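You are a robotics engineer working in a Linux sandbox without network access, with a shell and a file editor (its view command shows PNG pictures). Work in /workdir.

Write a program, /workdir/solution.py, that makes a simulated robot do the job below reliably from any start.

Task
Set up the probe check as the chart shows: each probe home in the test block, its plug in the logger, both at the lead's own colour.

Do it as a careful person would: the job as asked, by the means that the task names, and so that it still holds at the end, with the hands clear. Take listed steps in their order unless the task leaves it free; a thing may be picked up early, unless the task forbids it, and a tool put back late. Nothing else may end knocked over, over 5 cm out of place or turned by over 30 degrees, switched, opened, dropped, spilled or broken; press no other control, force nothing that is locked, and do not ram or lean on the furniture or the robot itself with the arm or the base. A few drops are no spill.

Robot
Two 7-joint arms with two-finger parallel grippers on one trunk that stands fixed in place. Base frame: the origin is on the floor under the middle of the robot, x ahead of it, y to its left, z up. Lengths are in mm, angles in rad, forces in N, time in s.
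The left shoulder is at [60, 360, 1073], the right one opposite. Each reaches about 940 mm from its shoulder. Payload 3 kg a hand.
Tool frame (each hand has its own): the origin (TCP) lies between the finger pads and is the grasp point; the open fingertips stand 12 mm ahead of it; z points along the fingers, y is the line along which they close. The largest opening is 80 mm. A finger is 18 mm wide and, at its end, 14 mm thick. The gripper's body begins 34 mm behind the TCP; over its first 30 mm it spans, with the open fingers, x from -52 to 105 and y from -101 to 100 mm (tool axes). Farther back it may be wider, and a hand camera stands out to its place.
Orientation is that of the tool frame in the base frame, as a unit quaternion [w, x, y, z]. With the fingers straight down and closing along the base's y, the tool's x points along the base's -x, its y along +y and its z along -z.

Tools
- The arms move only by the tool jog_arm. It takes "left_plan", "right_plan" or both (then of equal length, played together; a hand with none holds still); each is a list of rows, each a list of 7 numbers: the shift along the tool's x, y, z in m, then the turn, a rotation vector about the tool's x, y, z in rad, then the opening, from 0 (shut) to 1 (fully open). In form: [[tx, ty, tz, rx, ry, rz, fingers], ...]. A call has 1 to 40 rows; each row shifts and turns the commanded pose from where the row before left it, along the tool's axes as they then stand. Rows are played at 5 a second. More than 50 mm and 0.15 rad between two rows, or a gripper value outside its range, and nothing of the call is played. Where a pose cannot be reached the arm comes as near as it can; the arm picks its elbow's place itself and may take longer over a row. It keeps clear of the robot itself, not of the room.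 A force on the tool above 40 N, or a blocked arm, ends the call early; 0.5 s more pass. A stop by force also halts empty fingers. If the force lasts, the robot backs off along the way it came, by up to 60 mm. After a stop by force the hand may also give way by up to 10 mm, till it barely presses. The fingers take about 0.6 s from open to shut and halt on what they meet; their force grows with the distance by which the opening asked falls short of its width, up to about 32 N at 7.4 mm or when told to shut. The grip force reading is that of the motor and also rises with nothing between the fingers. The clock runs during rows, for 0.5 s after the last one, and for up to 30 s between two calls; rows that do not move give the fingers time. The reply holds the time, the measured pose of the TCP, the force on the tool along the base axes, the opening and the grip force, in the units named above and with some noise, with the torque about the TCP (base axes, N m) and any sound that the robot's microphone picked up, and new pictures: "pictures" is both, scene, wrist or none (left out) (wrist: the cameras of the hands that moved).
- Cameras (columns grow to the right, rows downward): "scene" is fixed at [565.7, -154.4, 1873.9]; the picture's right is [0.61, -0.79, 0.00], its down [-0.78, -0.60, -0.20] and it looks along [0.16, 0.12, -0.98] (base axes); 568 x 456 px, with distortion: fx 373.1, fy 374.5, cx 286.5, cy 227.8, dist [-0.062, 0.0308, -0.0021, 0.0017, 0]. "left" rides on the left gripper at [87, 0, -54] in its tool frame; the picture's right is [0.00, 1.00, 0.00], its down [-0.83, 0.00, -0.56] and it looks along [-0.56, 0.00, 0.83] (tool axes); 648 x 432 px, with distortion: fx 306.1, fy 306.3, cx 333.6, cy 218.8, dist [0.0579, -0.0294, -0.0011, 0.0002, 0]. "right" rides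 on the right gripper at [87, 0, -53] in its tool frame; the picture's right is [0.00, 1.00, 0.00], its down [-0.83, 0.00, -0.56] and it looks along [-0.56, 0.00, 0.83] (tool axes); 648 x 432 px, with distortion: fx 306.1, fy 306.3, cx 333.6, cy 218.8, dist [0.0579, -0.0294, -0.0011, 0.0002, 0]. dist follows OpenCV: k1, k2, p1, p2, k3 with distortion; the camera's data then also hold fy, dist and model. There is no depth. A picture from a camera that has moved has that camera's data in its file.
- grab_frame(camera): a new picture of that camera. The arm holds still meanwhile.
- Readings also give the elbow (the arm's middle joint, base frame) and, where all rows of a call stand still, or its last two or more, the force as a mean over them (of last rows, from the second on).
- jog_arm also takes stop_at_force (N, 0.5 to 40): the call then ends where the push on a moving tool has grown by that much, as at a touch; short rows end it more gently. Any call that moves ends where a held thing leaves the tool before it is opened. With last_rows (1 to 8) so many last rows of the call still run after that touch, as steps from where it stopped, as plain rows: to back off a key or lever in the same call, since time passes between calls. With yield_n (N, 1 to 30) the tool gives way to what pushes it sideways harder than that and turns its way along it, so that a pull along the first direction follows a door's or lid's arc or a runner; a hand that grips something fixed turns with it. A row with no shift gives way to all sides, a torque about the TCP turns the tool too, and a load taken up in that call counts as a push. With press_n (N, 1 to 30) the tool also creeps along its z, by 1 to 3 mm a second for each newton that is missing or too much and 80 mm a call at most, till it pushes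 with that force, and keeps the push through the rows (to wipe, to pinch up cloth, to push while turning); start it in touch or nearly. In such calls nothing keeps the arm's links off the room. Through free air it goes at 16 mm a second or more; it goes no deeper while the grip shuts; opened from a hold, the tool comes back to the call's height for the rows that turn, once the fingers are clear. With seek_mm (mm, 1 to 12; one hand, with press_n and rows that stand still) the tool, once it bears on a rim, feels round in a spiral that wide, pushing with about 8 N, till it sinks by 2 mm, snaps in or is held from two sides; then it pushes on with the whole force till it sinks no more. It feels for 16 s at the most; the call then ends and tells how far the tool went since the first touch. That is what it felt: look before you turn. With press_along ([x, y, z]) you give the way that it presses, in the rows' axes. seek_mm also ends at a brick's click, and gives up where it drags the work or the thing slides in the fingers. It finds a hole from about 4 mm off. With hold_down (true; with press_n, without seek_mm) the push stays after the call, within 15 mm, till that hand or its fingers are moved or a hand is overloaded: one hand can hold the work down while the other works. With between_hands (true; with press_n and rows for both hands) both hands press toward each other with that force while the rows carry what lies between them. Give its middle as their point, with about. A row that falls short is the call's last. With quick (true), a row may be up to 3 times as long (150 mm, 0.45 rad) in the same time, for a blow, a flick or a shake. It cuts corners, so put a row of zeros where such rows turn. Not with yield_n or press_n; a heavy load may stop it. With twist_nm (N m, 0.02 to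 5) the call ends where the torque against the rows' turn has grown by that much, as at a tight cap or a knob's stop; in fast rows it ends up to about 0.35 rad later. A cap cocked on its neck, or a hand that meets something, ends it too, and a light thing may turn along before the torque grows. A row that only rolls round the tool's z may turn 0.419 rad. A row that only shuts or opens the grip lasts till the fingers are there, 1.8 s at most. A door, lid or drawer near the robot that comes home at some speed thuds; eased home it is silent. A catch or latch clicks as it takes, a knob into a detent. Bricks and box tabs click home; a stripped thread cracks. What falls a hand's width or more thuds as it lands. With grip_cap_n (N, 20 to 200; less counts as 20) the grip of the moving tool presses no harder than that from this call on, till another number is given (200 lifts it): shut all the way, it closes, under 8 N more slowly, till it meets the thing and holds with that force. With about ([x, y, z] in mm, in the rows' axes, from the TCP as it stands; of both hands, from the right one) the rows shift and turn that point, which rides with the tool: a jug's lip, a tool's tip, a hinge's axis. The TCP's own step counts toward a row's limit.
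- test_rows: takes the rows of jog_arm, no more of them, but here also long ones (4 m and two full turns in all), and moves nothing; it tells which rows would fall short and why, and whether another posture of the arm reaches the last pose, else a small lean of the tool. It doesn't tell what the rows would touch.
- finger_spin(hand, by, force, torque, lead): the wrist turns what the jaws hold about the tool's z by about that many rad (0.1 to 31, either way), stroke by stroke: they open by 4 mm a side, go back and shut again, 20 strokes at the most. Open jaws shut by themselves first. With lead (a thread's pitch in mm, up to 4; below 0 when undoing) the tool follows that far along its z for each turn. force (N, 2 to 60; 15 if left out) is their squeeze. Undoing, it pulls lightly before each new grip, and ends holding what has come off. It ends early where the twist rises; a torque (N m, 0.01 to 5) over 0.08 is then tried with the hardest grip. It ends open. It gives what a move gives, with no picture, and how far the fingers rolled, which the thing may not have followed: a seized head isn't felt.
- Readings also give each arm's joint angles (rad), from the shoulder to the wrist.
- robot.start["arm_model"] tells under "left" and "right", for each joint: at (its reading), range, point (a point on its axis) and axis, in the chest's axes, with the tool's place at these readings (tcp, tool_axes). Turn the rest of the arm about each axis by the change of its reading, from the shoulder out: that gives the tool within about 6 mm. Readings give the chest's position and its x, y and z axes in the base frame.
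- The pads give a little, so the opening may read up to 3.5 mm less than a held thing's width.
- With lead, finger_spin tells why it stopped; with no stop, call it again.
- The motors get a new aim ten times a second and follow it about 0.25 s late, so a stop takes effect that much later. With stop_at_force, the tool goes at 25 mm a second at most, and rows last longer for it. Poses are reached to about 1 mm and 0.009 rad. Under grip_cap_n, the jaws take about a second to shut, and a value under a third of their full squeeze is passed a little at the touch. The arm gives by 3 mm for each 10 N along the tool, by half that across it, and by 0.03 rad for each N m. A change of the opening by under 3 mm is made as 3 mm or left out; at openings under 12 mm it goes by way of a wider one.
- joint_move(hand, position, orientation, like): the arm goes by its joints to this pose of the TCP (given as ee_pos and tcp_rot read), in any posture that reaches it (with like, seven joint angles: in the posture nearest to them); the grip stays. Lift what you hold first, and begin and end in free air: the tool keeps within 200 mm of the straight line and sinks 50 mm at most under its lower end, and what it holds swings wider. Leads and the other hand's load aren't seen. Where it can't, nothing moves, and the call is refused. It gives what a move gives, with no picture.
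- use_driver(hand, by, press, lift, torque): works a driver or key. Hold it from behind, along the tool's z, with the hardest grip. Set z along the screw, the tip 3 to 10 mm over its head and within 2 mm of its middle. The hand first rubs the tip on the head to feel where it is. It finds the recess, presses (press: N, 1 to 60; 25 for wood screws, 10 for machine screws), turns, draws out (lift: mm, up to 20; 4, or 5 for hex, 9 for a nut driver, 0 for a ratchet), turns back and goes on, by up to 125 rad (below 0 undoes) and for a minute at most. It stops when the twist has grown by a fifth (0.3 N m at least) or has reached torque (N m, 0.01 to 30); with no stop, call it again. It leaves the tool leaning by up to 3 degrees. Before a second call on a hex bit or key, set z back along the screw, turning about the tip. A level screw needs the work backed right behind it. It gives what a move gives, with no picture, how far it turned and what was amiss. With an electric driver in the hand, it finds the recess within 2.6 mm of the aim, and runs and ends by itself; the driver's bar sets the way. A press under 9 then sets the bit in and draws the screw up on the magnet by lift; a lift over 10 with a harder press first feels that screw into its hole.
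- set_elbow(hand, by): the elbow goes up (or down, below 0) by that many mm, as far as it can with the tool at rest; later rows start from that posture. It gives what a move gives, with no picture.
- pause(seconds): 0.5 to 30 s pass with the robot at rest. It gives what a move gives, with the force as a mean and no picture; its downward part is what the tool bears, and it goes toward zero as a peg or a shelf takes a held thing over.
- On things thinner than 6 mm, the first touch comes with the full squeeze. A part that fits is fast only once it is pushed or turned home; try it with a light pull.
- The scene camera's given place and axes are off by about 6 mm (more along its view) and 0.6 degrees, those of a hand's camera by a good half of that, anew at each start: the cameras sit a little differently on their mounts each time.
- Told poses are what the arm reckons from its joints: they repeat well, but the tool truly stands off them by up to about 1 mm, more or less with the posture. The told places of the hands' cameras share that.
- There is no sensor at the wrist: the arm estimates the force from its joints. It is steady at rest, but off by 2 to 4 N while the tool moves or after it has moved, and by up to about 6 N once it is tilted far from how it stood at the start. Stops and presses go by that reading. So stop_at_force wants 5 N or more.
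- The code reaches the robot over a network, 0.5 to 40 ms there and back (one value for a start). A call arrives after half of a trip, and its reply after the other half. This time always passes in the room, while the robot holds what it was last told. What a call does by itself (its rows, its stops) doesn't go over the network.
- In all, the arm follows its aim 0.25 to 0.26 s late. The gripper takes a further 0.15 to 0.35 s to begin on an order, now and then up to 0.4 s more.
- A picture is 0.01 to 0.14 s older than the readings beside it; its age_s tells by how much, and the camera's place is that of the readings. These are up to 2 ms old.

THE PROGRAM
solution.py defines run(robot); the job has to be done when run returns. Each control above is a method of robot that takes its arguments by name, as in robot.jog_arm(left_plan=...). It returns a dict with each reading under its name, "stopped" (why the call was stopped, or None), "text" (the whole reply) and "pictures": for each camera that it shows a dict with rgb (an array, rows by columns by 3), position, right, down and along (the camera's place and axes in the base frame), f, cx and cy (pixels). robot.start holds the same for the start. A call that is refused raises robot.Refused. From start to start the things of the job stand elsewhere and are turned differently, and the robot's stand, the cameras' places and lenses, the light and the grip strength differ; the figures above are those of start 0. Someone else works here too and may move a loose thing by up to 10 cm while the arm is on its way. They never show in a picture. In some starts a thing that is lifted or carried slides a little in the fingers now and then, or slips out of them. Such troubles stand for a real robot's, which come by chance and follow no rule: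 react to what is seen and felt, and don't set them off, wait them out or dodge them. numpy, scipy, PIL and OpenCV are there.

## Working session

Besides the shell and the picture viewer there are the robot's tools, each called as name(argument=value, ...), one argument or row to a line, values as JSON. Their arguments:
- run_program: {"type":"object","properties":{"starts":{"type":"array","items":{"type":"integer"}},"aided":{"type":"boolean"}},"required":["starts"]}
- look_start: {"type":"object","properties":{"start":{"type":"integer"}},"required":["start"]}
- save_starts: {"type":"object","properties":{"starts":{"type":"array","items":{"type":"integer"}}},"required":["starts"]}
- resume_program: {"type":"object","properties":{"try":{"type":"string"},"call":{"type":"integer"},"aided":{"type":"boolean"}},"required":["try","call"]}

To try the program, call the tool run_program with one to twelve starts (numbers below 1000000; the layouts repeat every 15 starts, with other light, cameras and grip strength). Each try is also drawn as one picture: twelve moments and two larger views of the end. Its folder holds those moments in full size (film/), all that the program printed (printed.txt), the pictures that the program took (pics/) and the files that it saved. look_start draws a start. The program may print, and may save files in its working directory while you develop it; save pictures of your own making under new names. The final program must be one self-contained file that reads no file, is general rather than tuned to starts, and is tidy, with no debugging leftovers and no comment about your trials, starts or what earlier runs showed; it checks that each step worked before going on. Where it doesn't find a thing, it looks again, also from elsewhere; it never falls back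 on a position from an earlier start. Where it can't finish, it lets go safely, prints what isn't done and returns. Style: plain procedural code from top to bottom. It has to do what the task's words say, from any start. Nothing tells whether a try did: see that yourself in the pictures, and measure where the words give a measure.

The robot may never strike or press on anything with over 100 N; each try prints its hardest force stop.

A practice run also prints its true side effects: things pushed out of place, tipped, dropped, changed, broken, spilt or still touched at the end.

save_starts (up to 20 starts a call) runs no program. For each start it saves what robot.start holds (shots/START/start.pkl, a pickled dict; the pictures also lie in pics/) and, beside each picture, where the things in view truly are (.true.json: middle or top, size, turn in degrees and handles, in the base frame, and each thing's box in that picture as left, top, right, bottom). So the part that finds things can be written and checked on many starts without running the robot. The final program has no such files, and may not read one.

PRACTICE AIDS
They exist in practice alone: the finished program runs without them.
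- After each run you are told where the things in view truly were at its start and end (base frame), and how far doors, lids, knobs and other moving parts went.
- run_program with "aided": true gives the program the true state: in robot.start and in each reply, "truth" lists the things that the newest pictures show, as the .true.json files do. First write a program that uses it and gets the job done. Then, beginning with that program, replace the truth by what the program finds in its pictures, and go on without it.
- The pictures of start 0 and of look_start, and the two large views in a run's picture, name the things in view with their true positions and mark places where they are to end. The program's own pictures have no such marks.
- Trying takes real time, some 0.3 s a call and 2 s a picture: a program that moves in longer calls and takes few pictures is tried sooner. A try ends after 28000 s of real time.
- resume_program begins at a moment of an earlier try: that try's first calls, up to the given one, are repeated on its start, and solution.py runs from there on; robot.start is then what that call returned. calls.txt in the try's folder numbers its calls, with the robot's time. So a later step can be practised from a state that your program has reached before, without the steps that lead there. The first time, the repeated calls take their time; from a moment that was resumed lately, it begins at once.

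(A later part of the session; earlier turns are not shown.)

```bash
cd /workdir && wc -l dev/p*.py dev/debug.py && cat dev/p1_look.py
```

```text
  412 dev/p1_look.py
  149 dev/p2_move.py
  238 dev/p3_pick.py
  319 dev/p4_seat.py
   15 dev/pushes.py
   54 dev/debug.py
 1187 total
"""Set up the probe check: each probe into the test block and its plug into the logger, colour by colour.

Lengths are in mm and angles in rad, in the base frame. A hand's attitude is (yaw, pitch, roll), all zero with the
fingers down and the camera on the robot's side. An end's pose is (x, y, z, heading, tilt) of the middle of its grip.
"""
import cv2
import numpy as np
from scipy.optimize import linear_sum_assignment
from scipy.spatial.transform import Rotation

DEG = np.pi / 180
UP = np.array([0.0, 0.0, 1.0])
SIDE = {"left": 1, "right": -1}
OTHER = {"left": "right", "right": "left"}
TABLE = 740.0
SPACING = 32.0
DISC = 12.3

# The block takes the probes, the logger the plugs: height of the sockets, of the top above them, and so on.
UNITS = {
    "probe": dict(height=22.0, top=24.25, label=9.65, depth=60.0, width=136.0),
    "plug": dict(height=80.0, top=45.4, label=13.1, depth=95.0, width=136.0),
}
# Half length and radius of an end's grip, and the length of its pin.
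ENDS = {"probe": dict(half=21.3, radius=7.3, pin=39.1), "plug": dict(half=13.5, radius=6.4, pin=13.3)}
# Hue in degrees and its tolerance, range of saturation, range of log brightness: all against the bare table.
COLOURS = {
    "red": (-3, 15, 0.5, 9.0, -9.0, 9.0),
    "blue": (232, 22, 0.4, 9.0, -9.0, 9.0),
    "green": (148, 25, 0.35, 9.0, -9.0, 9.0),
    "yellow": (86, 11, 0.45, 9.0, -9.0, 9.0),
    "white": (243, 30, 0.07, 0.33, -0.25, 9.0),
    "brown": (24, 30, 0.11, 0.56, -1.6, -0.08),
    "purple": (292, 24, 0.35, 9.0, -9.0, 9.0),
    "orange": (48, 20, 0.45, 9.0, -0.9, 9.0),
}

world = {}


# ---------------------------------------------------------------- geometry and fitting

def unit(vectors):
    return vectors / (np.linalg.norm(vectors, axis=-1, keepdims=True) + 1e-9)


def ramp(x, low, high):
    return np.clip((x - low) / (high - low), 0.0, 1.0)


def direction(heading, tilt=0.0):
    heading, tilt = np.broadcast_arrays(heading, tilt)
    return np.stack([np.cos(heading) * np.cos(tilt), np.sin(heading) * np.cos(tilt), np.sin(tilt)], -1)


def nearest_turn(angle, near):
    return angle + 2 * np.pi * np.round((near - angle) / (2 * np.pi))


def combinations(*choices):
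    return np.stack(np.meshgrid(*choices, indexing="ij"), -1).reshape(-1, len(choices)).astype(float)


def grid(x0, x1, y0, y1, z, step):
    x, y = np.meshgrid(np.arange(x0, x1, step), np.arange(y0, y1, step), indexing="ij")
    return np.stack([x, y, np.full(x.shape, z)], -1).astype(float)


def solve(residuals, prior, spread, start, tolerance, rounds=6):
    """Robust Gauss-Newton fit of pixel residuals, held to a prior."""
    x, spread = np.array(start, float), np.asarray(spread, float)
    for _ in range(rounds):
        r = residuals(x)
        jacobian = np.array([(residuals(x + 1e-3 * s) - r) / 1e-3 for s in np.diag(spread)]).T
        weights = 0.25 / (1 + (r / tolerance) ** 2)
        normal = (jacobian.T * weights) @ jacobian + np.eye(len(x))
        x -= spread * np.linalg.solve(normal, jacobian.T @ (weights * r) + (x - prior) / spread)
    return x


def climb(score, start, spread, rounds=8, count=200):
    """Random search that narrows down on the best scores."""
    random, best, spread = np.random.default_rng(0), np.array(start, float), np.array(spread, float)
    for _ in range(rounds):
        trials = best + spread * random.standard_normal((count, len(best)))
        trials[0] = best
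        elite = trials[np.argsort(-score(trials))[:count // 8]]
        best, spread = elite.mean(0), 0.3 * spread + 0.7 * elite.std(0)
    return best, float(score(best[None])[0])


# ---------------------------------------------------------------- pictures

def with_fix(view, fix):
    """The view with its camera shifted (mm) and turned (centirad) from where it is told to be."""
    return dict(view, position=view["told"] + fix[:3] @ view["told_axes"],
                axes=Rotation.from_rotvec(fix[3:6] / 100).as_matrix() @ view["told_axes"])


def plain_view(picture, fix):
    u, _, v = np.linalg.svd(np.array([picture[k] for k in ("right", "down", "along")], float))
    rgb = cv2.GaussianBlur(np.asarray(picture["rgb"], np.float32), (0, 0), 0.6)
    return with_fix(dict(picture, rgb=rgb, told=np.array(picture["position"], float), told_axes=u @ v), fix)


def project(view, points):
    q = (points - view["position"]) @ view["axes"].T
    depth = np.maximum(q[..., 2], 1e-3)
    x, y = np.clip(q[..., 0] / depth, -1.5, 1.5), np.clip(q[..., 1] / depth, -1.5, 1.5)
    k1, k2, p1, p2, k3 = view["dist"]
    r = x * x + y * y
    s = 1 + r * (k1 + r * (k2 + r * k3))
    u = x * s + 2 * p1 * x * y + p2 * (r + 2 * x * x)
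    v = y * s + p1 * (r + 2 * y * y) + 2 * p2 * x * y
    return np.stack([view["f"] * u + view["cx"], view["fy"] * v + view["cy"]], -1)


def sample(image, pixels, outside=0.0):
    flat = pixels.reshape(-1, 2).astype(np.float32)
    count = len(flat)
    flat = np.pad(flat, ((0, 512 - count % 512), (0, 0))).reshape(-1, 512, 2)
    values = cv2.remap(image, flat, None, cv2.INTER_LINEAR, borderValue=(outside,) * 4)
    return values.reshape((-1,) + image.shape[2:])[:count].reshape(pixels.shape[:-1] + image.shape[2:])


def chroma(rgb):
    logs = np.log(rgb + 4.0)
    return np.stack([logs[..., 0] - logs[..., 1], logs[..., 1] - logs[..., 2]], -1)


def table_colour(view):
    """The commonest colour on the table's top: the white balance for this camera."""
    colours = sample(view["rgb"], project(view, grid(520, 900, -450, 450, TABLE, 5)), -1e3).reshape(-1, 3)
    colours = colours[colours.min(1) > 50]
    tints = chroma(colours)
    centre = np.median(tints, 0)
    for share in (60, 45, 30, 30):
        distance = np.linalg.norm(tints - centre, axis=1)
        near = distance <= np.percentile(distance, share)
        centre = tints[near].mean(0)
    return np.median(colours[near], 0)


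def add_shades(view, table):
    """Adds to the view how much each pixel looks like each lead's colour, like black and like bare table."""
    tint = chroma(view["rgb"]) - chroma(table)
    hue, saturation = np.arctan2(tint[..., 1], tint[..., 0]) / DEG, np.hypot(tint[..., 0], tint[..., 1])
    value, bare = np.log(view["rgb"].max(2) + 4.0), saturation < 0.05
    value -= np.median(value[bare]) if bare.mean() > 0.15 else np.log(0.9 * table.max())
    view.update(soft=np.sqrt(view["rgb"]), value=value.astype(np.float32), shades={})
    view["vivid"] = ramp(np.linalg.norm(tint + [0.05, 0.12], axis=2), 0.15, 0.45).astype(np.float32)
    view["black"] = (ramp(value, -0.5, -1.2) * ramp(saturation, 0.7, 0.4)).astype(np.float32)
    view["bare"] = (ramp(saturation, 0.14, 0.07) * ramp(value, -1.2, -0.8)).astype(np.float32)
    for name, (centre, width, least, most, darkest, brightest) in COLOURS.items():
        shade = ramp(np.abs((hue - centre + 180) % 360 - 180), 1.25 * width, 0.75 * width)
        shade *= ramp(saturation, 0.7 * least, 1.3 * least) * ramp(saturation, 1.15 * most, 0.85 * most)
        shade *= ramp(value, darkest - 0.2, darkest + 0.2) * ramp(value, brightest + 0.1, brightest - 0.1)
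        view["shades"][name] = shade.astype(np.float32)
    return view


def find_edges(view, pixels, across, span, width=1.5):
    """The strongest edge within span of each pixel, along the given directions, and whether it is a clear one."""
    steps = np.reshape(span, (-1, 1)) * np.linspace(-1, 1, 41) + np.zeros((len(pixels), 1))
    lines, half = pixels[:, None] + steps[..., None] * across[:, None], 0.5 * across[:, None]
    slope = np.linalg.norm(sample(view["soft"], lines + half, np.nan) - sample(view["soft"], lines - half, np.nan), axis=2)
    inside, slope = np.isfinite(slope).all(1), np.nan_to_num(slope) + 1e-4
    peak = steps[np.arange(len(steps)), slope.argmax(1)]
    weights = slope ** 3 * (np.abs(steps - peak[:, None]) < np.reshape(width, (-1, 1)))
    found = pixels + ((weights * steps).sum(1) / weights.sum(1))[:, None] * across
    return found, inside & (slope.max(1) > 0.25) & (np.abs(peak) < 0.95 * span)


# ---------------------------------------------------------------- the rows of sockets: (x, y, z, yaw) of their middles

def row_axes(row):
    return np.array([direction(row[3]), direction(row[3] + np.pi / 2), UP])


def socket_place(kind, colour):
    row = world["rows"][kind]
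    return row[:3] + SPACING * (3.5 - world["order"][kind].index(colour)) * row_axes(row)[1]


def row_marks(kind):
    """Points on each socket's coloured disc and on its label on the top, in the row's axes."""
    shape = UNITS[kind]
    marks = [(0, 9.5 * np.cos(a), 9.5 * np.sin(a)) for a in np.arange(4) * np.pi / 2]
    marks += [(shape["label"] + a, b, shape["top"]) for a in (-4.5, 4.5) for b in (-6.5, 6.5)]
    return np.array(marks) + SPACING * (3.5 - np.arange(8))[:, None, None] * [0, 1, 0]


def search_row(view, kind):
    """The best place for a row of eight evenly spaced patches of colour, and its score."""
    shape, step, layers = UNITS[kind], 2.0, []
    for height in (shape["height"], shape["height"] + shape["top"]):
        points = grid(450, 1050, -450, 450, TABLE + height, step)
        layers.append(cv2.GaussianBlur(sample(view["vivid"], project(view, points)), (0, 0), 0.8))
    best = (None, -np.inf)
    for yaw in np.arange(-30, 30.1, 1.5) * DEG:
        score = 0.0
        for layer, back, spread in zip(layers, (0.0, shape["label"]), (7.0, 5.0)):
            kernel = np.zeros((101, 161), np.float32)
            marks = [(SPACING * (k - 3.5) + side, 1 / 16) for k in range(8) for side in (-spread, spread)]
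            for along, weight in marks + [(SPACING * (k - 3), -1 / 7) for k in range(7)]:
                spot = (along * direction(yaw + np.pi / 2) + back * direction(yaw)) / step
                kernel[50 + round(spot[0]), 80 + round(spot[1])] += weight
            score = score + cv2.filter2D(layer, -1, kernel, borderType=cv2.BORDER_CONSTANT) / 2
        at = np.unravel_index(score.argmax(), score.shape)
        if score[at] > best[1]:
            best = (np.array([*points[at][:2], TABLE + shape["height"], yaw]), float(score[at]))
    return best


def read_colours(view, kind, row):
    """Gives each socket its colour; the row may be a socket or two off. Returns row, colours and how well they match."""
    best = (row, None, -1.0)
    for shift in (0, -1, 1, -2, 2):
        moved = row + [*(shift * SPACING * row_axes(row)[1]), 0]
        pixels = project(view, moved[:3] + row_marks(kind) @ row_axes(moved))
        match = np.array([sample(shade, pixels).mean(1) for shade in view["shades"].values()]).T
        sockets, colours = linear_sum_assignment(-match)
        if match[sockets, colours].mean() > best[2]:
            best = (moved, [list(COLOURS)[c] for c in colours], match[sockets, colours].mean())
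    return best


def row_outline(kind):
    shape, points, normals = UNITS[kind], [], []
    for k in range(8):
        middle = np.array([0.0, SPACING * (3.5 - k), 0.0])
        for angle in np.arange(32) * np.pi / 16:
            normals.append([0.0, np.cos(angle), np.sin(angle)])
            points.append(middle + DISC * np.array(normals[-1]))
        for along in (-0.6, -0.2, 0.2, 0.6):
            for a, b in ((1, along), (-1, along), (along, 1), (along, -1)):
                normals.append([int(a), int(b), 0.0])
                points.append(middle + [shape["label"] + 7.0 * a, 9.0 * b, shape["top"]])
    return np.array(points), np.array(normals)


def trace_row(view, kind, row, reach):
    """Where the outlines of the discs and labels show in the picture, within reach (mm) of their expected places."""
    local, normals = row_outline(kind)
    points, normals = row[:3] + local @ row_axes(row), normals @ row_axes(row)
    tangents = np.cross(normals, np.where(local[:, 2:] > DISC + 1, UP, row_axes(row)[0]))
    pixels = project(view, points)
    across = unit(project(view, points + 0.5 * tangents) - pixels)[:, ::-1] * [1, -1]
    scale = np.sum((project(view, points + normals) - pixels) * across, 1)
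    across, scale = across * np.sign(scale)[:, None], np.abs(scale)
    found, clear = find_edges(view, pixels, across, np.maximum(reach * scale, 2.0), np.maximum(0.6 * scale, 1.5))
    gap = np.maximum(1.2 * scale, 2.0)[:, None] * across
    for k, colour in enumerate(world["order"][kind]):
        part, shade = slice(48 * k, 48 * k + 48), view["shades"][colour]
        clear[part] &= sample(shade, found[part] - gap[part]) - sample(shade, found[part] + gap[part]) > 0.4
    clear &= scale > 0.3
    return local[clear], found[clear], across[clear]


def row_misfit(view, row, edges):
    local, found, across = edges
    return np.sum((project(view, row[:3] + local @ row_axes(row)) - found) * across, 1)


def fit_row(view, kind):
    """The row's pose in this picture and the edges that show it, or None. Looks near its last place, then farther."""
    last, marks = world["rows"][kind], row_marks(kind)
    near, far = np.arange(-14, 14.1, 1.0), np.arange(-130, 130.1, 3.25)
    for trials in (combinations(near, near, [0], [0]), combinations(far, far, [0], np.arange(-24, 25, 3) * DEG)):
        score = []
        for turn in np.unique(trials[:, 3]):
            rows = last + trials[trials[:, 3] == turn]
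            points = rows[:, None, None, :3] + marks @ row_axes(rows[0])
            seen = [sample(view["shades"][c], project(view, points[:, k])) for k, c in enumerate(world["order"][kind])]
            score.append(np.c_[np.sum(seen, (0, 2)), rows])
        score = np.concatenate(score)
        start = row = score[score[:, 0] >= score[:, 0].max() - 0.3, 1:].mean(0)
        for reach in (3.5, 2.0, 1.0):
            edges = trace_row(view, kind, row, reach)
            row = solve(lambda r: row_misfit(view, r, edges), start, [4.0, 4.0, 1.0, 0.02], row, reach / 3, 4)
        if np.sum(np.abs(row_misfit(view, row, edges)) < 0.7) >= max(35, 0.6 * len(edges[0])):
            return row, edges
    return None


def unit_box(kind):
    """Middle, axes and half sizes of the block or the logger."""
    shape, row = UNITS[kind], world["rows"][kind]
    tall = shape["height"] + shape["top"]
    middle = np.array([*(row[:3] + shape["depth"] / 2 * row_axes(row)[0])[:2], TABLE + tall / 2])
    return middle, row_axes(row), np.array([shape["depth"] / 2, shape["width"], tall / 2])


def hidden(view, points):
    """Whether the block or the logger stands between the camera and each point."""
    result = np.zeros(points.shape[:-1], bool)
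    for kind in UNITS:
        middle, axes, half = unit_box(kind)
        start, way = (view["position"] - middle) @ axes.T, (points - view["position"]) @ axes.T + 1e-9
        low, high = (-half - start) / way, (half - start) / way
        result |= np.minimum(low, high).max(-1) < np.minimum(np.maximum(low, high).min(-1), 1.0)
    return result


# ---------------------------------------------------------------- the ends of the leads

def end_score(view, colour, kind, poses):
    """How well the picture shows this end at each of the poses: about 1.6 at best."""
    half, radius, pin = (ENDS[kind][k] for k in ("half", "radius", "pin"))
    centres, along = poses[:, :3], direction(poses[:, 3], poses[:, 4])
    sight = unit(centres - view["position"])
    across = unit(np.cross(along, sight))
    ahead = np.sign(np.sum(along * sight, 1))[:, None] * np.cross(along, across)
    axes = np.stack([along, across, ahead], 1)

    def read(image, points):
        return sample(image, project(view, centres[:, None] + np.array(points) @ axes))

    shade, stations = view["shades"][colour], np.linspace(1.2 - half, half - 1.2, 7)
    grip = read(shade, [(s, k * (radius - 1.5), 0) for s in stations for k in (-1, 0, 1)]).mean(1)
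    beside = read(shade, [(s, k * (radius + 1.3), 0) for s in stations for k in (-1, 1)]).mean(1)
    beyond = read(shade, [(s * (half + d), k * 4, s * 0.7 * radius) for k in (-1, 1) for s, d in ((1, 1.5), (1, 5), (-1, 1.5))])
    boot = read(view["black"], [(-half - s, k * 1.2, -2) for s in (2, 5, 8) for k in (-1, 1)]).mean(1)
    lines = read(view["value"], [(s, k, 0) for s in np.linspace(half + 6, half + pin - 2, 5) for k in (-5, -1, 0, 1, 5)])
    lines = lines.reshape(-1, 5, 5)
    metal = ramp(np.abs(lines[..., 1:4] - lines[..., [0, 4]].mean(2, keepdims=True)).mean(2), 0.0, 0.25).mean(1)
    return grip * (1 + 0.5 * boot + 0.2 * metal) - 0.6 * beside - 0.5 * beyond.mean(1)


def spot_ends(view, colour, floor=TABLE):
    """Everything in the picture that may be an end of this lead, lying on a level at this height; the best first."""
    points = grid(460, 1030, -750, 750, floor + 7.0, 1.5)
    plan = cv2.blur(sample(view["shades"][colour], project(view, points)), (7, 7))
    count, labels = cv2.connectedComponents((plan > 0.62).astype(np.uint8))
    found = []
    for label in range(1, count):
        blob = points[labels == label]
        if not 8 < len(blob) < 900 or hidden(view, blob).mean() > 0.5:
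            continue
        middle = blob.mean(0)
        main = np.linalg.svd(blob - middle, full_matrices=False)[2][0]
        tries = []
        for kind in ENDS:
            for turn in (0, np.pi):
                start = [*middle[:2], floor + ENDS[kind]["radius"], np.arctan2(main[1], main[0]) + turn, 0.0]
                pose, score = climb(lambda poses: end_score(view, colour, kind, poses), start, [5, 5, 0, 0.25, 0], 7, 120)
                tries.append(dict(kind=kind, pose=pose, score=score))
        found.append(max(tries, key=lambda end: end["score"]))
    return sorted(found, key=lambda end: -end["score"])


def end_outline(kind):
    """Marks on an end's outline as the holding hand sees it: station, radius, angle, whether lengthwise, and part."""
    half, rim, pin = ENDS[kind]["half"], ENDS[kind]["radius"] + 0.28, ENDS[kind]["pin"]
    marks = [(-half, 4.0, a, 0, 0) for a in np.linspace(-95, 95, 13)]
    marks += [(-half - 10.3 * t, 4.0 - 1.33 * t, a, 1, 0) for t in (0.25, 0.45, 0.65, 0.85) for a in (-108, 108)]
    marks += [(1.05 - half, rim, s * a, 0, 1) for a in np.linspace(85, 140, 8) for s in (-1, 1)]
    marks += [(-half - 10.3, 1.75, a, 0, 1) for a in (-30, -10, 10, 30)]
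    marks += [(half - (2.6 if kind == "probe" else 0.4), rim, a, 0, 2) for a in np.linspace(-50, 50, 13)]
    if kind == "probe":
        marks += [(half + pin - d, 1.9, a, 1, 2) for d in (3, 6, 9, 12) for a in (-88, 88)]
        marks += [(half + pin, 1.5, a, 0, 2) for a in (-25, 0, 25)]
    return np.array(marks) * [1, 1, DEG, 1, 1]


def outline_pixels(view, marks, poses):
    """Where the marks show for each pose, and the outward direction across the outline there."""
    centres, along = poses[:, None, :3], direction(poses[:, 3], poses[:, 4])[:, None]
    side = unit(np.cross(along, view["position"] - centres))
    station, radius, angle, lengthwise = (marks[:, i, None] for i in range(4))
    out = np.cos(angle) * np.cross(side, along) + np.sin(angle) * side
    points = centres + station * along + radius * out
    tangents = np.where(lengthwise, along + 0.13 * out * (station < 0), np.cross(along, out))
    pixels = project(view, points)
    across = unit(project(view, points + 0.2 * tangents) - pixels)[..., ::-1] * [1, -1]
    return pixels, across * np.sign(np.sum((project(view, points + 0.2 * out) - pixels) * across, -1))[..., None]


def outline_score(view, marks, poses, gap=1.5):
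    pixels, across = outline_pixels(view, marks, poses)
    step = sample(view["soft"], pixels + gap * across) - sample(view["soft"], pixels - gap * across)
    step = np.where(marks[:, 4] == 0, np.maximum(step.max(-1), 0), np.linalg.norm(step, axis=-1))
    return (step / (step + 1.0)).mean(1)


def fit_held(view, kind, guess):
    """The pose of an end between the fingers, found near the guess or farther off, and the share of its outline seen."""
    marks, half = end_outline(kind), ENDS[kind]["half"]
    rear = guess[:3] - half * direction(guess[3], guess[4])
    sight = unit(rear - view["position"])
    side = unit(np.cross(direction(guess[3], guess[4]), sight))

    def poses(x):
        angles = guess[3:] + x[:, 3:]
        return np.c_[rear + x[:, :3] @ [side, np.cross(side, sight), sight] + half * direction(*angles.T), angles]

    def misfit(x):
        return np.sum((outline_pixels(view, marks, poses(x[None]))[0][0] - found) * across, 1) * clear

    back, fits = marks[marks[:, 4] < 2], []
    trials = combinations([-0.7, 0, 0.7], np.arange(-12, 12.1, 0.4), np.arange(-9, 9.1, 3), [0], np.array([-22, -10, 0, 10]) * DEG)
    far = trials[np.argmax(outline_score(view, back, poses(trials), 2.0))]
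    far, _ = climb(lambda x: outline_score(view, back, poses(x)), far, [0.3, 0.3, 2.0, 0, 0.1], 6)
    for start, tilts in ((np.zeros(5), np.arange(-2.4, 2.5, 0.3)), (far, np.arange(-8.1, 8.2, 0.3))):
        trials = start + combinations([-0.3, 0, 0.3], [-0.3, 0, 0.3], [0], np.arange(-2, 2.1, 0.5) * DEG, tilts * DEG)
        x = trials[np.argmax(outline_score(view, marks, poses(trials)))]
        for span in (2.2, 1.8):
            pixels, across = (v[0] for v in outline_pixels(view, marks, poses(x[None])))
            found, clear = find_edges(dict(soft=view["rgb"] / 10), pixels, across, span)
            x = solve(lambda x: 4 * misfit(x), np.zeros(5), [1, 5, 4, 0.03, 0.15], x, 2.0, 4)
        fits.append((poses(x[None])[0], np.mean(clear & (np.abs(misfit(x)) < 0.6))))
    return fits[int(fits[1][1] > fits[0][1] + 0.05)]
```

```bash
cd /workdir && cat dev/p2_move.py dev/p3_pick.py
```

```text
# ---------------------------------------------------------------- moving the hands

def orientation(angles):
    angles = np.asarray(angles, float)
    turns = Rotation.from_euler("ZYX", angles.reshape(-1, 3) * [1, -1, 1])
    return turns.as_matrix().reshape(angles.shape + (3,)) * [-1.0, 1.0, -1.0]


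def bearing(hand, position):
    return np.arctan2(position[..., 1] - 360.0 * SIDE[hand], position[..., 0] - 60.0)


def wrist_yaw(hand, position, yaw):
    """The same yaw, counted in the turn that the last joint can give."""
    return nearest_turn(yaw, bearing(hand, position) - 45 * DEG * SIDE[hand])


def spare_reach(hand, position, angles):
    """How many mm the arm has to spare at this pose; below zero it is out of reach or past the last joint's end."""
    fingers = orientation(angles)[..., 2]
    arm = position - 207.0 * fingers - [60.0, 360.0 * SIDE[hand], 1073.0]
    along = np.sum(arm * fingers, -1)
    spare = 719.4 - np.hypot(along, np.sqrt(np.sum(arm * arm, -1) - along ** 2) - 88.0)
    twist = np.abs(SIDE[hand] * (np.asarray(angles)[..., 0] - bearing(hand, position)) / DEG + 45)
    return np.minimum(spare, 3 * (158 - twist))


def tool_pose(hand):
    reading = world["reading"]
    position = np.array(reading[hand + "_ee_pos"], float)
    w, x, y, z = reading[hand + "_tcp_rot"]
    axes = Rotation.from_quat([x, y, z, w]).as_matrix()
    angles = Rotation.from_matrix(axes * [-1.0, 1.0, -1.0]).as_euler("ZYX") * [1, -1, 1]
    angles[0] = nearest_turn(angles[0], bearing(hand, position) + SIDE[hand] * reading[hand + "_joint angles"][6])
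    return position, angles


def path_rows(hand, path, grip, step):
    (position, angles), rows = tool_pose(hand), []
    axes = orientation(angles)
    for goal, goal_angles in path:
        goal, goal_angles = np.asarray(goal, float), np.asarray(goal_angles, float)
        count = int(max(np.linalg.norm(goal - position) / step, np.linalg.norm(goal_angles - angles) / 0.13)) + 1
        for i in range(1, count + 1):
            after = orientation(angles + (goal_angles - angles) * i / count)
            shift, turn = (goal - position) @ axes / count / 1000, Rotation.from_matrix(axes.T @ after).as_rotvec()
            rows.append([*map(float, shift), *map(float, turn), grip])
            axes = after
        position, angles = goal, goal_angles
    return rows


def move(hand, *path, opening=None, step=40.0, rest=0, picture=False, **options):
    """Takes the hand through the poses (position, angles) and then rests for some rows. Returns the reply."""
    grip = world["grip"][hand] if opening is None else float(opening) / 80.0
    rows = path_rows(hand, path, grip, step) + [[0.0] * 6 + [grip]] * rest
    for first in range(0, len(rows), 40):
        pictures = "wrist" if picture and first + 40 >= len(rows) else "none"
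        reading = world["robot"].jog_arm(**{hand + "_plan": rows[first:first + 40]}, pictures=pictures, **options)
        world["reading"], world["grip"][hand] = reading, grip
        trace(hand, reading, path)  #DEBUG
        if reading["stopped"]:
            break
    return reading


def look(hand, *path, **options):
    """Moves the hand, lets it settle and returns what its camera sees."""
    reading = move(hand, *path, rest=3, picture=True, **options)
    if reading["stopped"]:
        reading = move(hand, rest=3, picture=True)
    view = plain_view(reading["pictures"][hand], world["fix"][hand])
    keep(hand, reading)  #DEBUG
    if hand not in world["table"]:
        world["table"][hand] = table_colour(view)
    return add_shades(view, world["table"][hand])


def route(hand, position, angles, height=TABLE + 160):
    """A way to a pose that goes over the logger, and turns the hand only well in front of the chart."""
    start, attitude = tool_pose(hand)
    position, angles = np.asarray(position, float), np.asarray(angles, float)
    way = [([*start[:2], max(start[2], height)], attitude), ([min(start[0], 720), start[1], max(start[2], height)], attitude),
           ([min(position[0], 720), position[1], max(position[2], height)], angles),
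           ([*position[:2], max(position[2], height)], angles), (position, angles)]
    before = [(start, attitude)] + way
    return [b for a, b in zip(before, way) if np.linalg.norm(np.subtract(a[0], b[0])) > 1 or b is way[2]]


def park(hand):
    if not world["parked"][hand]:
        move(hand, *route(hand, (390, 450 * SIDE[hand], TABLE + 290), (0, 0, 0)))
        world["parked"][hand] = True


def use(hand):
    """Gets the other hand out of the way."""
    park(OTHER[hand])
    world["parked"][hand] = False


# ---------------------------------------------------------------- finding the block and the logger

def find_rows(hand, view):
    """Finds both rows and the order of their colours in a view that shows them whole."""
    found = {kind: read_colours(view, kind, search_row(view, kind)[0]) for kind in UNITS}
    note("rows", hand, [(f[0], round(float(f[2]), 2), "".join(c[0] for c in f[1])) for f in found.values()])  #DEBUG
    if min(match for _, _, match in found.values()) < 0.55:
        return False
    world["rows"] = {kind: row for kind, (row, _, _) in found.items()}
    world["order"] = {kind: order for kind, (_, order, _) in found.items()}
    return True


def locate_units():
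    for hand, y in (("left", 0), ("right", 0), ("left", 150), ("right", -150), ("left", 300), ("right", -300)):
        use(hand)
        if find_rows(hand, look(hand, *route(hand, (560, y, TABLE + 260), (0, 12 * DEG, 0)), opening=80)):
            return True
    return False


def calibrate(hand):
    """Finds how the hand's camera truly sits on its mount, from several views of the sockets."""
    use(hand)
    side, middle, seen = SIDE[hand], world["rows"]["probe"], []
    prior = x = np.r_[np.zeros(6), world["rows"]["probe"], world["rows"]["plug"]]
    for dx, dy, z, yaw, pitch, roll in ((-110, 30, 250, 0, 10, 0), (-80, 30, 140, 0, 8, 0), (-60, -20, 110, 25, 5, 0),
                                        (20, 40, 180, 0, -10, 0), (-50, 110, 110, -35, 10, 0), (-60, 70, 150, 0, 22, -15)):
        position = (middle[0] + dx, middle[1] + side * dy, TABLE + z)
        angles = np.array([side * yaw, pitch, side * roll]) * DEG
        view = look(hand, *([(position, angles)] if seen else route(hand, position, angles)), opening=80)
        for i, kind in enumerate(UNITS):
            fit = fit_row(view, kind)
            if fit:
                seen.append((view, i, fit[1]))
        if not seen:
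            continue

        def residuals(x):
            return np.concatenate([row_misfit(with_fix(v, x), x[6 + 4 * i:10 + 4 * i], edges) for v, i, edges in seen])

        x = solve(residuals, prior, [3, 3, 4, 0.6, 0.6, 0.6] + 2 * [20, 20, 1, 0.1], x, 2.0, 3)
        x = solve(residuals, prior, [3, 3, 4, 0.6, 0.6, 0.6] + 2 * [20, 20, 1, 0.1], x, 0.4, 5)
        world["fix"][hand], world["rows"] = x[:6], {"probe": x[6:10], "plug": x[10:14]}
    note("calibrated", hand, x, len(seen), np.median(np.abs(residuals(x))).round(2))  #DEBUG
    return len(seen) >= 6


# ---------------------------------------------------------------- finding an end and planning its grasp

PLAN = grid(440, 900, -520, 520, TABLE + 3, 2.0)


def note_wall(view):
    """Records how far back the table is free, before something large and white: the chart."""
    points = grid(840, 1100, -750, 750, TABLE, 2.0)
    pixels = project(view, points)
    white = (sample(view["shades"]["white"], pixels) > 0.5) & (pixels[..., 1] < 305) & ~hidden(view, points)
    white = cv2.morphologyEx(white.astype(np.uint8), cv2.MORPH_OPEN, np.ones((4, 24), np.uint8))
    white = cv2.morphologyEx(cv2.morphologyEx(white, cv2.MORPH_CLOSE, np.ones((13, 13), np.uint8)), cv2.MORPH_OPEN, np.ones((15, 15), np.uint8))
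    front = np.where(white.any(0), points[white.argmax(0), 0, 0], 1100.0)
    world["wall"] = np.minimum(world["wall"], cv2.erode(front[None], np.ones((1, 21), np.uint8))[0])


def seated_pose(kind, colour):
    row = world["rows"][kind]
    return np.r_[socket_place(kind, colour) - ENDS[kind]["half"] * direction(row[3]), row[3], 0.0]


def loose_ends(view, colour, floor=TABLE):
    """The well seen ends of this lead, leaving out those that are home."""
    ends = [end for end in spot_ends(view, colour, floor) if end["score"] > 1.0 and (end["kind"], colour) not in world["home"]]
    for kind in ENDS:
        if (kind, colour) in world["home"]:
            seat = project(view, seated_pose(kind, colour)[:3])
            size = 25 * view["f"] / np.linalg.norm(seated_pose(kind, colour)[:3] - view["position"])
            ends = [end for end in ends if np.linalg.norm(project(view, end["pose"][:3]) - seat) > size]
    return ends


def survey(hand, own=None):
    """Looks over the table on this hand's side. Notes where ends lie, and where anything but the own lead does."""
    best, y = {}, world["rows"]["probe"][1] + 240 * SIDE[hand]
    use(hand)
    for x, z, pitch in ((640, 230, -12), (720, 250, 2))[:1 if own else 2]:
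        view = look(hand, *route(hand, (x, y, TABLE + z), (0, pitch * DEG, 0)), opening=80)
        tag("survey")  #DEBUG
        note_wall(view)
        pixels = project(view, PLAN)
        free = cv2.dilate(view["shades"][own], np.ones((5, 5), np.uint8)) if own else 0.0
        taken = 1.0 - sample(np.maximum(view["bare"], free), pixels, np.nan)
        world["clutter"] = np.where(np.isfinite(taken) & (pixels[..., 1] < 300) & ~hidden(view, PLAN), taken, world["clutter"])
        for colour in COLOURS:
            for end in loose_ends(view, colour):
                if end["score"] > best.get((end["kind"], colour), 0):
                    best[end["kind"], colour], world["ends"][end["kind"], colour] = end["score"], end["pose"]


def search_end(kind, colour):
    """Looks for an end from one place after another, beginning where it is likely to be. Returns its pose or None."""
    middle = world["rows"]["probe"][1]
    guess = world["ends"].get((kind, colour), world["ends"].get(("plug", colour), np.array([600.0, middle])))
    side = 1 if guess[1] > middle else -1
    places = [(np.clip(guess[0] + 10, 600, 740), guess[1], 200, 0)]
    for s in (side, -side):
        places += [(620, middle + 220 * s, 230, 0), (740, middle + 260 * s, 230, 0), (580, middle + 40 * s, 200, 0),
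                   (660, middle + 300 * s, 200, -70 * s), (660, middle + 450 * s, 260, 0)]
    for x, y, z, yaw in places:
        hand = "left" if y > 0 else "right"
        if world["parked"].get(hand) and abs(y) < 120:
            hand = "right" if y > 0 else "left"
        use(hand)
        view = look(hand, *route(hand, (x, y, TABLE + z), (yaw * DEG, -10 * DEG, 0)), opening=80)
        tag("search")  #DEBUG
        for end in loose_ends(view, colour):
            if end["kind"] == kind:
                return end["pose"]
    return None


def hand_points(openings):
    """Points on the outside of the hand in the tool frame, for each opening; the first eight are the fingertips."""
    body = [(x, y, -35) for x in (-19, 19) for y in np.arange(-88, 89, 22)]
    body += [(x, y, z) for x in (-31, 31) for y in np.arange(-90, 91, 22.5) for z in (-46, -75, -110)]
    body += [(x, y, z) for x in (-18, 18) for y in (-101, 101) for z in (-45, -75, -110)]
    body += [(x, y, z) for y in (-24, 0, 24) for x, z in ((-52, -45), (-52, -81), (60, -45), (87, -43), (107, -68), (85, -95))]
    fingers = np.array([(x, s * y, z) for z, thick in ((12, 14), (-5, 19), (-22, 25)) for x in (-9, 9) for s in (-1, 1)
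                        for y in (0.01, thick)])
    fingers = fingers + np.reshape(openings, (-1, 1, 1)) / 2 * np.sign(fingers) * [0, 1, 0]
    return np.concatenate([fingers, np.broadcast_to(body, (len(fingers), len(body), 3))], 1)


def clearance(positions, angles, openings, beside=None):
    """The least distance from the hand to the block, the logger, the ends that are home, the chart and the table."""
    points = positions[:, None] + hand_points(openings) @ np.swapaxes(orientation(angles), 1, 2)
    boxes = [unit_box(kind) for kind in UNITS]
    for kind, colour in world["home"]:
        if kind != beside:
            size = np.array([ENDS[kind]["half"] + 5, ENDS[kind]["radius"], ENDS[kind]["radius"]])
            axes = row_axes(world["rows"][kind])
            boxes.append((seated_pose(kind, colour)[:3] - 5 * axes[0], axes, size))
    wall = world["wall"][np.clip((points[..., 1] + 750) / 2, 0, 749).astype(int)]
    least = np.minimum((wall + 0.15 * (points[..., 2] - TABLE) - points[..., 0]).min(1), (points[:, 24:, 2] - TABLE - 12).min(1))
    for middle, axes, half in boxes:
        out = np.abs((points - middle) @ axes.T) - half
        least = np.minimum(least, (np.linalg.norm(np.maximum(out, 0), axis=2) + np.minimum(out.max(2), 0)).min(1))
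    return least


def holding_pose(held, centre, heading, roll=0.0):
    """The hand's pose that puts the held end (middle and axis in the tool frame) level at this place and heading."""
    axes = orientation((heading, np.arctan2(held[1][2], -held[1][0]), roll))
    axes = Rotation.from_rotvec(np.cross(axes @ held[1], direction(heading))).as_matrix() @ axes
    angles = Rotation.from_matrix(axes * [-1.0, 1.0, -1.0]).as_euler("ZYX") * [1, -1, 1]
    angles[0] = nearest_turn(angles[0], heading)
    return centre - axes @ held[0], angles


def seating_hand(kind, colour):
    """The hand on the socket's side pushes the end home; the other one steadies the block or the logger."""
    return "left" if world["order"][kind].index(colour) < 4 else "right"


def seating_roll(hand, kind, colour, held, margin=0.0):
    """The least sideways lean with which this hand can put the held end into its socket, or None."""
    seat = seated_pose(kind, colour)
    if kind == "plug" and hand != seating_hand(kind, colour) or held[1][0] > 0 or not -2 < held[0][2] < 12:
        return None
    for roll in np.array([0, 3, -3, 6, -6]) * DEG:
        position, angles = holding_pose(held, seat[:3], seat[3], roll)
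        room = clearance(position[None], angles[None], [18.0], kind)[0]
        if spare_reach(hand, position, angles) > 3 + 3 * margin and room > 0.5 + margin and angles[1] > margin * DEG:
            return roll
    return None


def planned_hold(shift, pitch, depth=7.5):
    axis = np.array([-np.cos(pitch), 0.0, np.sin(pitch)])
    return np.array([0.0, 0.0, depth]) - shift * axis, axis


def clutter_cost(view, kind, pose, positions, angles, openings):
    """How much of other things lies where the fingers would come down, or between them and the end."""
    points = grid(pose[0] - 70, pose[0] + 70, pose[1] - 70, pose[1] + 70, pose[2] - 2, 1.0)
    local = np.abs((points - pose[:3]) @ np.array([direction(pose[3]), direction(pose[3] + np.pi / 2)]).T)
    own = (local[..., 0] < ENDS[kind]["half"] + 12) & (local[..., 1] < ENDS[kind]["radius"] + 1.5)
    taken = ((sample(view["bare"], project(view, points), 1.0) < 0.5) & ~own).astype(np.uint8)
    thick = cv2.morphologyEx(taken, cv2.MORPH_OPEN, cv2.getStructuringElement(cv2.MORPH_ELLIPSE, (9, 9)))
    tips = np.array([(x, s * y, 10.0) for x in np.arange(-10, 11, 4) for s in (-1, 1) for y in np.arange(-5, 16, 2.5) + 0.01])
    sides = np.array([s for _ in range(6) for s in (-1, 1) for _ in range(9)])
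    tips = tips + openings[:, None, None] / 2 * sides[:, None] * [0, 1, 0]
    spots = (positions[:, None] + tips @ np.swapaxes(orientation(angles), 1, 2) - points[0, 0])[..., [1, 0]]
    return 25 * sample(taken.astype(np.float32), spots).mean(1) + 100 * sample(thick.astype(np.float32), spots).mean(1)


def plan_grasp(kind, colour, pose, view=None, hands=tuple(SIDE)):
    """The best way to take an end that lies at this pose, or None. One that does not allow seating it costs more."""
    radius, along = ENDS[kind]["radius"], direction(pose[3], pose[4])
    shifts = (1.0, -3.0, 5.0, -7.0) if kind == "probe" else (-2.5, -5.0, 2.0)
    shift, slant, pitch, roll, turn, gap = combinations(
        shifts, np.arange(-45, 46, 15) * DEG, np.arange(-12, 25, 6) * DEG, np.arange(-8, 9, 4) * DEG, (0, np.pi), (5.0, 2.5)).T
    openings = 2 * radius / np.cos(slant) + 18 * np.tan(np.abs(slant)) + 2 * gap
    angles = np.stack([pose[3] + slant + turn, pitch, roll], 1)
    axes, grips = orientation(angles), pose[:3] + shift[:, None] * along
    lowest = (hand_points(openings)[:, :8] @ axes[:, 2, :, None])[..., 0].min(1)
    depth = np.maximum(7.0, (TABLE + 1.0 - grips[:, 2] - lowest) / -axes[:, 2, 2])
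    positions = grips - depth[:, None] * axes[:, :, 2]
    room = np.minimum(clearance(positions, angles, openings), clearance(positions - 35 * axes[:, :, 2], angles, openings))
    cost = (np.abs(pitch / DEG - 12) / 10 + (slant / DEG / 18) ** 2 + np.abs(roll / DEG) / 4 + np.abs(shift - shifts[0]) / 8
            + (5 - gap) / 4 + 3 * ramp(depth, 9.0, 12.0) + 3 * ramp(room, 12, 2) + 1e3 * ((room < 2) | (depth > 12)))
    if view is not None:
        cost = cost + clutter_cost(view, kind, pose, positions, angles, openings)
    plans = []
    for hand in hands:
        angles[:, 0] = wrist_yaw(hand, positions, angles[:, 0])
        spare, direct = spare_reach(hand, positions, angles), np.zeros(len(cost), bool)
        for s, p in combinations(shifts, np.unique(pitch[pitch > 0])):
            if seating_roll(hand, kind, colour, planned_hold(s, p), 2.5) is not None:
                direct |= (shift == s) & (pitch == p) & (turn == 0)
        total = cost + 3 * ramp(spare, 25, 5) + 1e3 * (spare < 5) + 14 * ~direct + ramp(spare, 150, 25) + (hand != seating_hand(kind, colour))
        i = total.argmin()
        note("plan", hand, round(total[i], 1), "shift", shift[i], "slant", round(slant[i] / DEG), (angles[i] / DEG).round(), "open", round(openings[i]), "depth", round(depth[i], 1), "room", round(room[i]), "spare", round(spare[i]), direct[i])  #DEBUG
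        plans.append(dict(cost=total[i], hand=hand, position=positions[i], angles=angles[i].copy(), opening=openings[i], grip=grips[i]))
    plan = min(plans, key=lambda p: p["cost"])
    return plan if plan["cost"] < 1e3 else None


def held_pose(hand, held):
    position, angles = tool_pose(hand)
    centre, along = position + orientation(angles) @ held[0], orientation(angles) @ held[1]
    return np.r_[centre, np.arctan2(along[1], along[0]), np.arcsin(along[2])]


def holds(hand):
    return world["grip"][hand] == 0 and 9.0 < world["reading"][hand + "_opening"] < 15.0


def check_hold(hand, kind, held, view):
    """The hold as the hand's own camera shows it, or None if the end is not seen there."""
    pose, share = fit_held(view, kind, held_pose(hand, held))
    position, angles = tool_pose(hand)
    seen = (pose[:3] - position) @ orientation(angles), direction(pose[3], pose[4]) @ orientation(angles)
    note("hold", seen[0], "yaw", round(seen[1][1] / DEG, 2), "pitch", round(np.arcsin(seen[1][2]) / DEG, 2), "share", round(share, 2))  #DEBUG
    world["held"] = seen  #DEBUG
    return seen if share > 0.6 and holds(hand) else None


def take(kind, colour, pose):
    """Looks at the end from close by, grasps it and lifts it. Returns the hand and the hold, or None."""
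    plan = plan_grasp(kind, colour, pose)
    for _ in range(3):
        if plan is None:
            return None
        hand, back = plan["hand"], -orientation(plan["angles"])[:, 2]
        use(hand)
        view = look(hand, *route(hand, plan["position"] + 85 * back, plan["angles"]), opening=max(plan["opening"], 30))
        tag("hover")  #DEBUG
        ends = [end for end in loose_ends(view, colour) if end["kind"] == kind]
        if not ends:
            return None
        pose, _ = climb(lambda poses: end_score(view, colour, kind, poses), ends[0]["pose"], [1, 1, 0, 0.04, 0])
        world["ends"][kind, colour] = pose
        note("hover", pose, ends[0]["score"])  #DEBUG
        before, plan = plan, plan_grasp(kind, colour, pose, view)
        if plan and plan["hand"] == hand and np.linalg.norm(plan["grip"] - before["grip"]) < 25 and abs(plan["angles"][0] - before["angles"][0]) < 50 * DEG:
            break
    else:
        return None
    position, angles, back = plan["position"], plan["angles"], -orientation(plan["angles"])[:, 2]
    move(hand, (position + 60 * back, angles), (position + 22 * back, angles), opening=plan["opening"], step=20, rest=2)
    move(hand, (position, angles), step=5, rest=1, stop_at_force=9)
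    move(hand, opening=0, rest=4)
    axes = orientation(tool_pose(hand)[1])
    along = direction(pose[3], pose[4]) @ axes
    axis = unit(along * [1, 0, 1])
    held = ((plan["grip"] - tool_pose(hand)[0]) @ axes * [1, 0, 1] + ((pose[:3] - plan["grip"]) @ axes @ along) * axis, axis)
    world["held"] = held  #DEBUG
    if holds(hand):
        view = look(hand, (position + 20 * back, angles), (position + 20 * back + 40 * UP, angles), step=15)
        tag("lifted")  #DEBUG
        if holds(hand):
            return hand, (check_hold(hand, kind, held, view) if axis[0] < 0 else None) or held
    move(hand, opening=plan["opening"], rest=3)
    move(hand, (position + 60 * back, angles), step=15)
    return None
```

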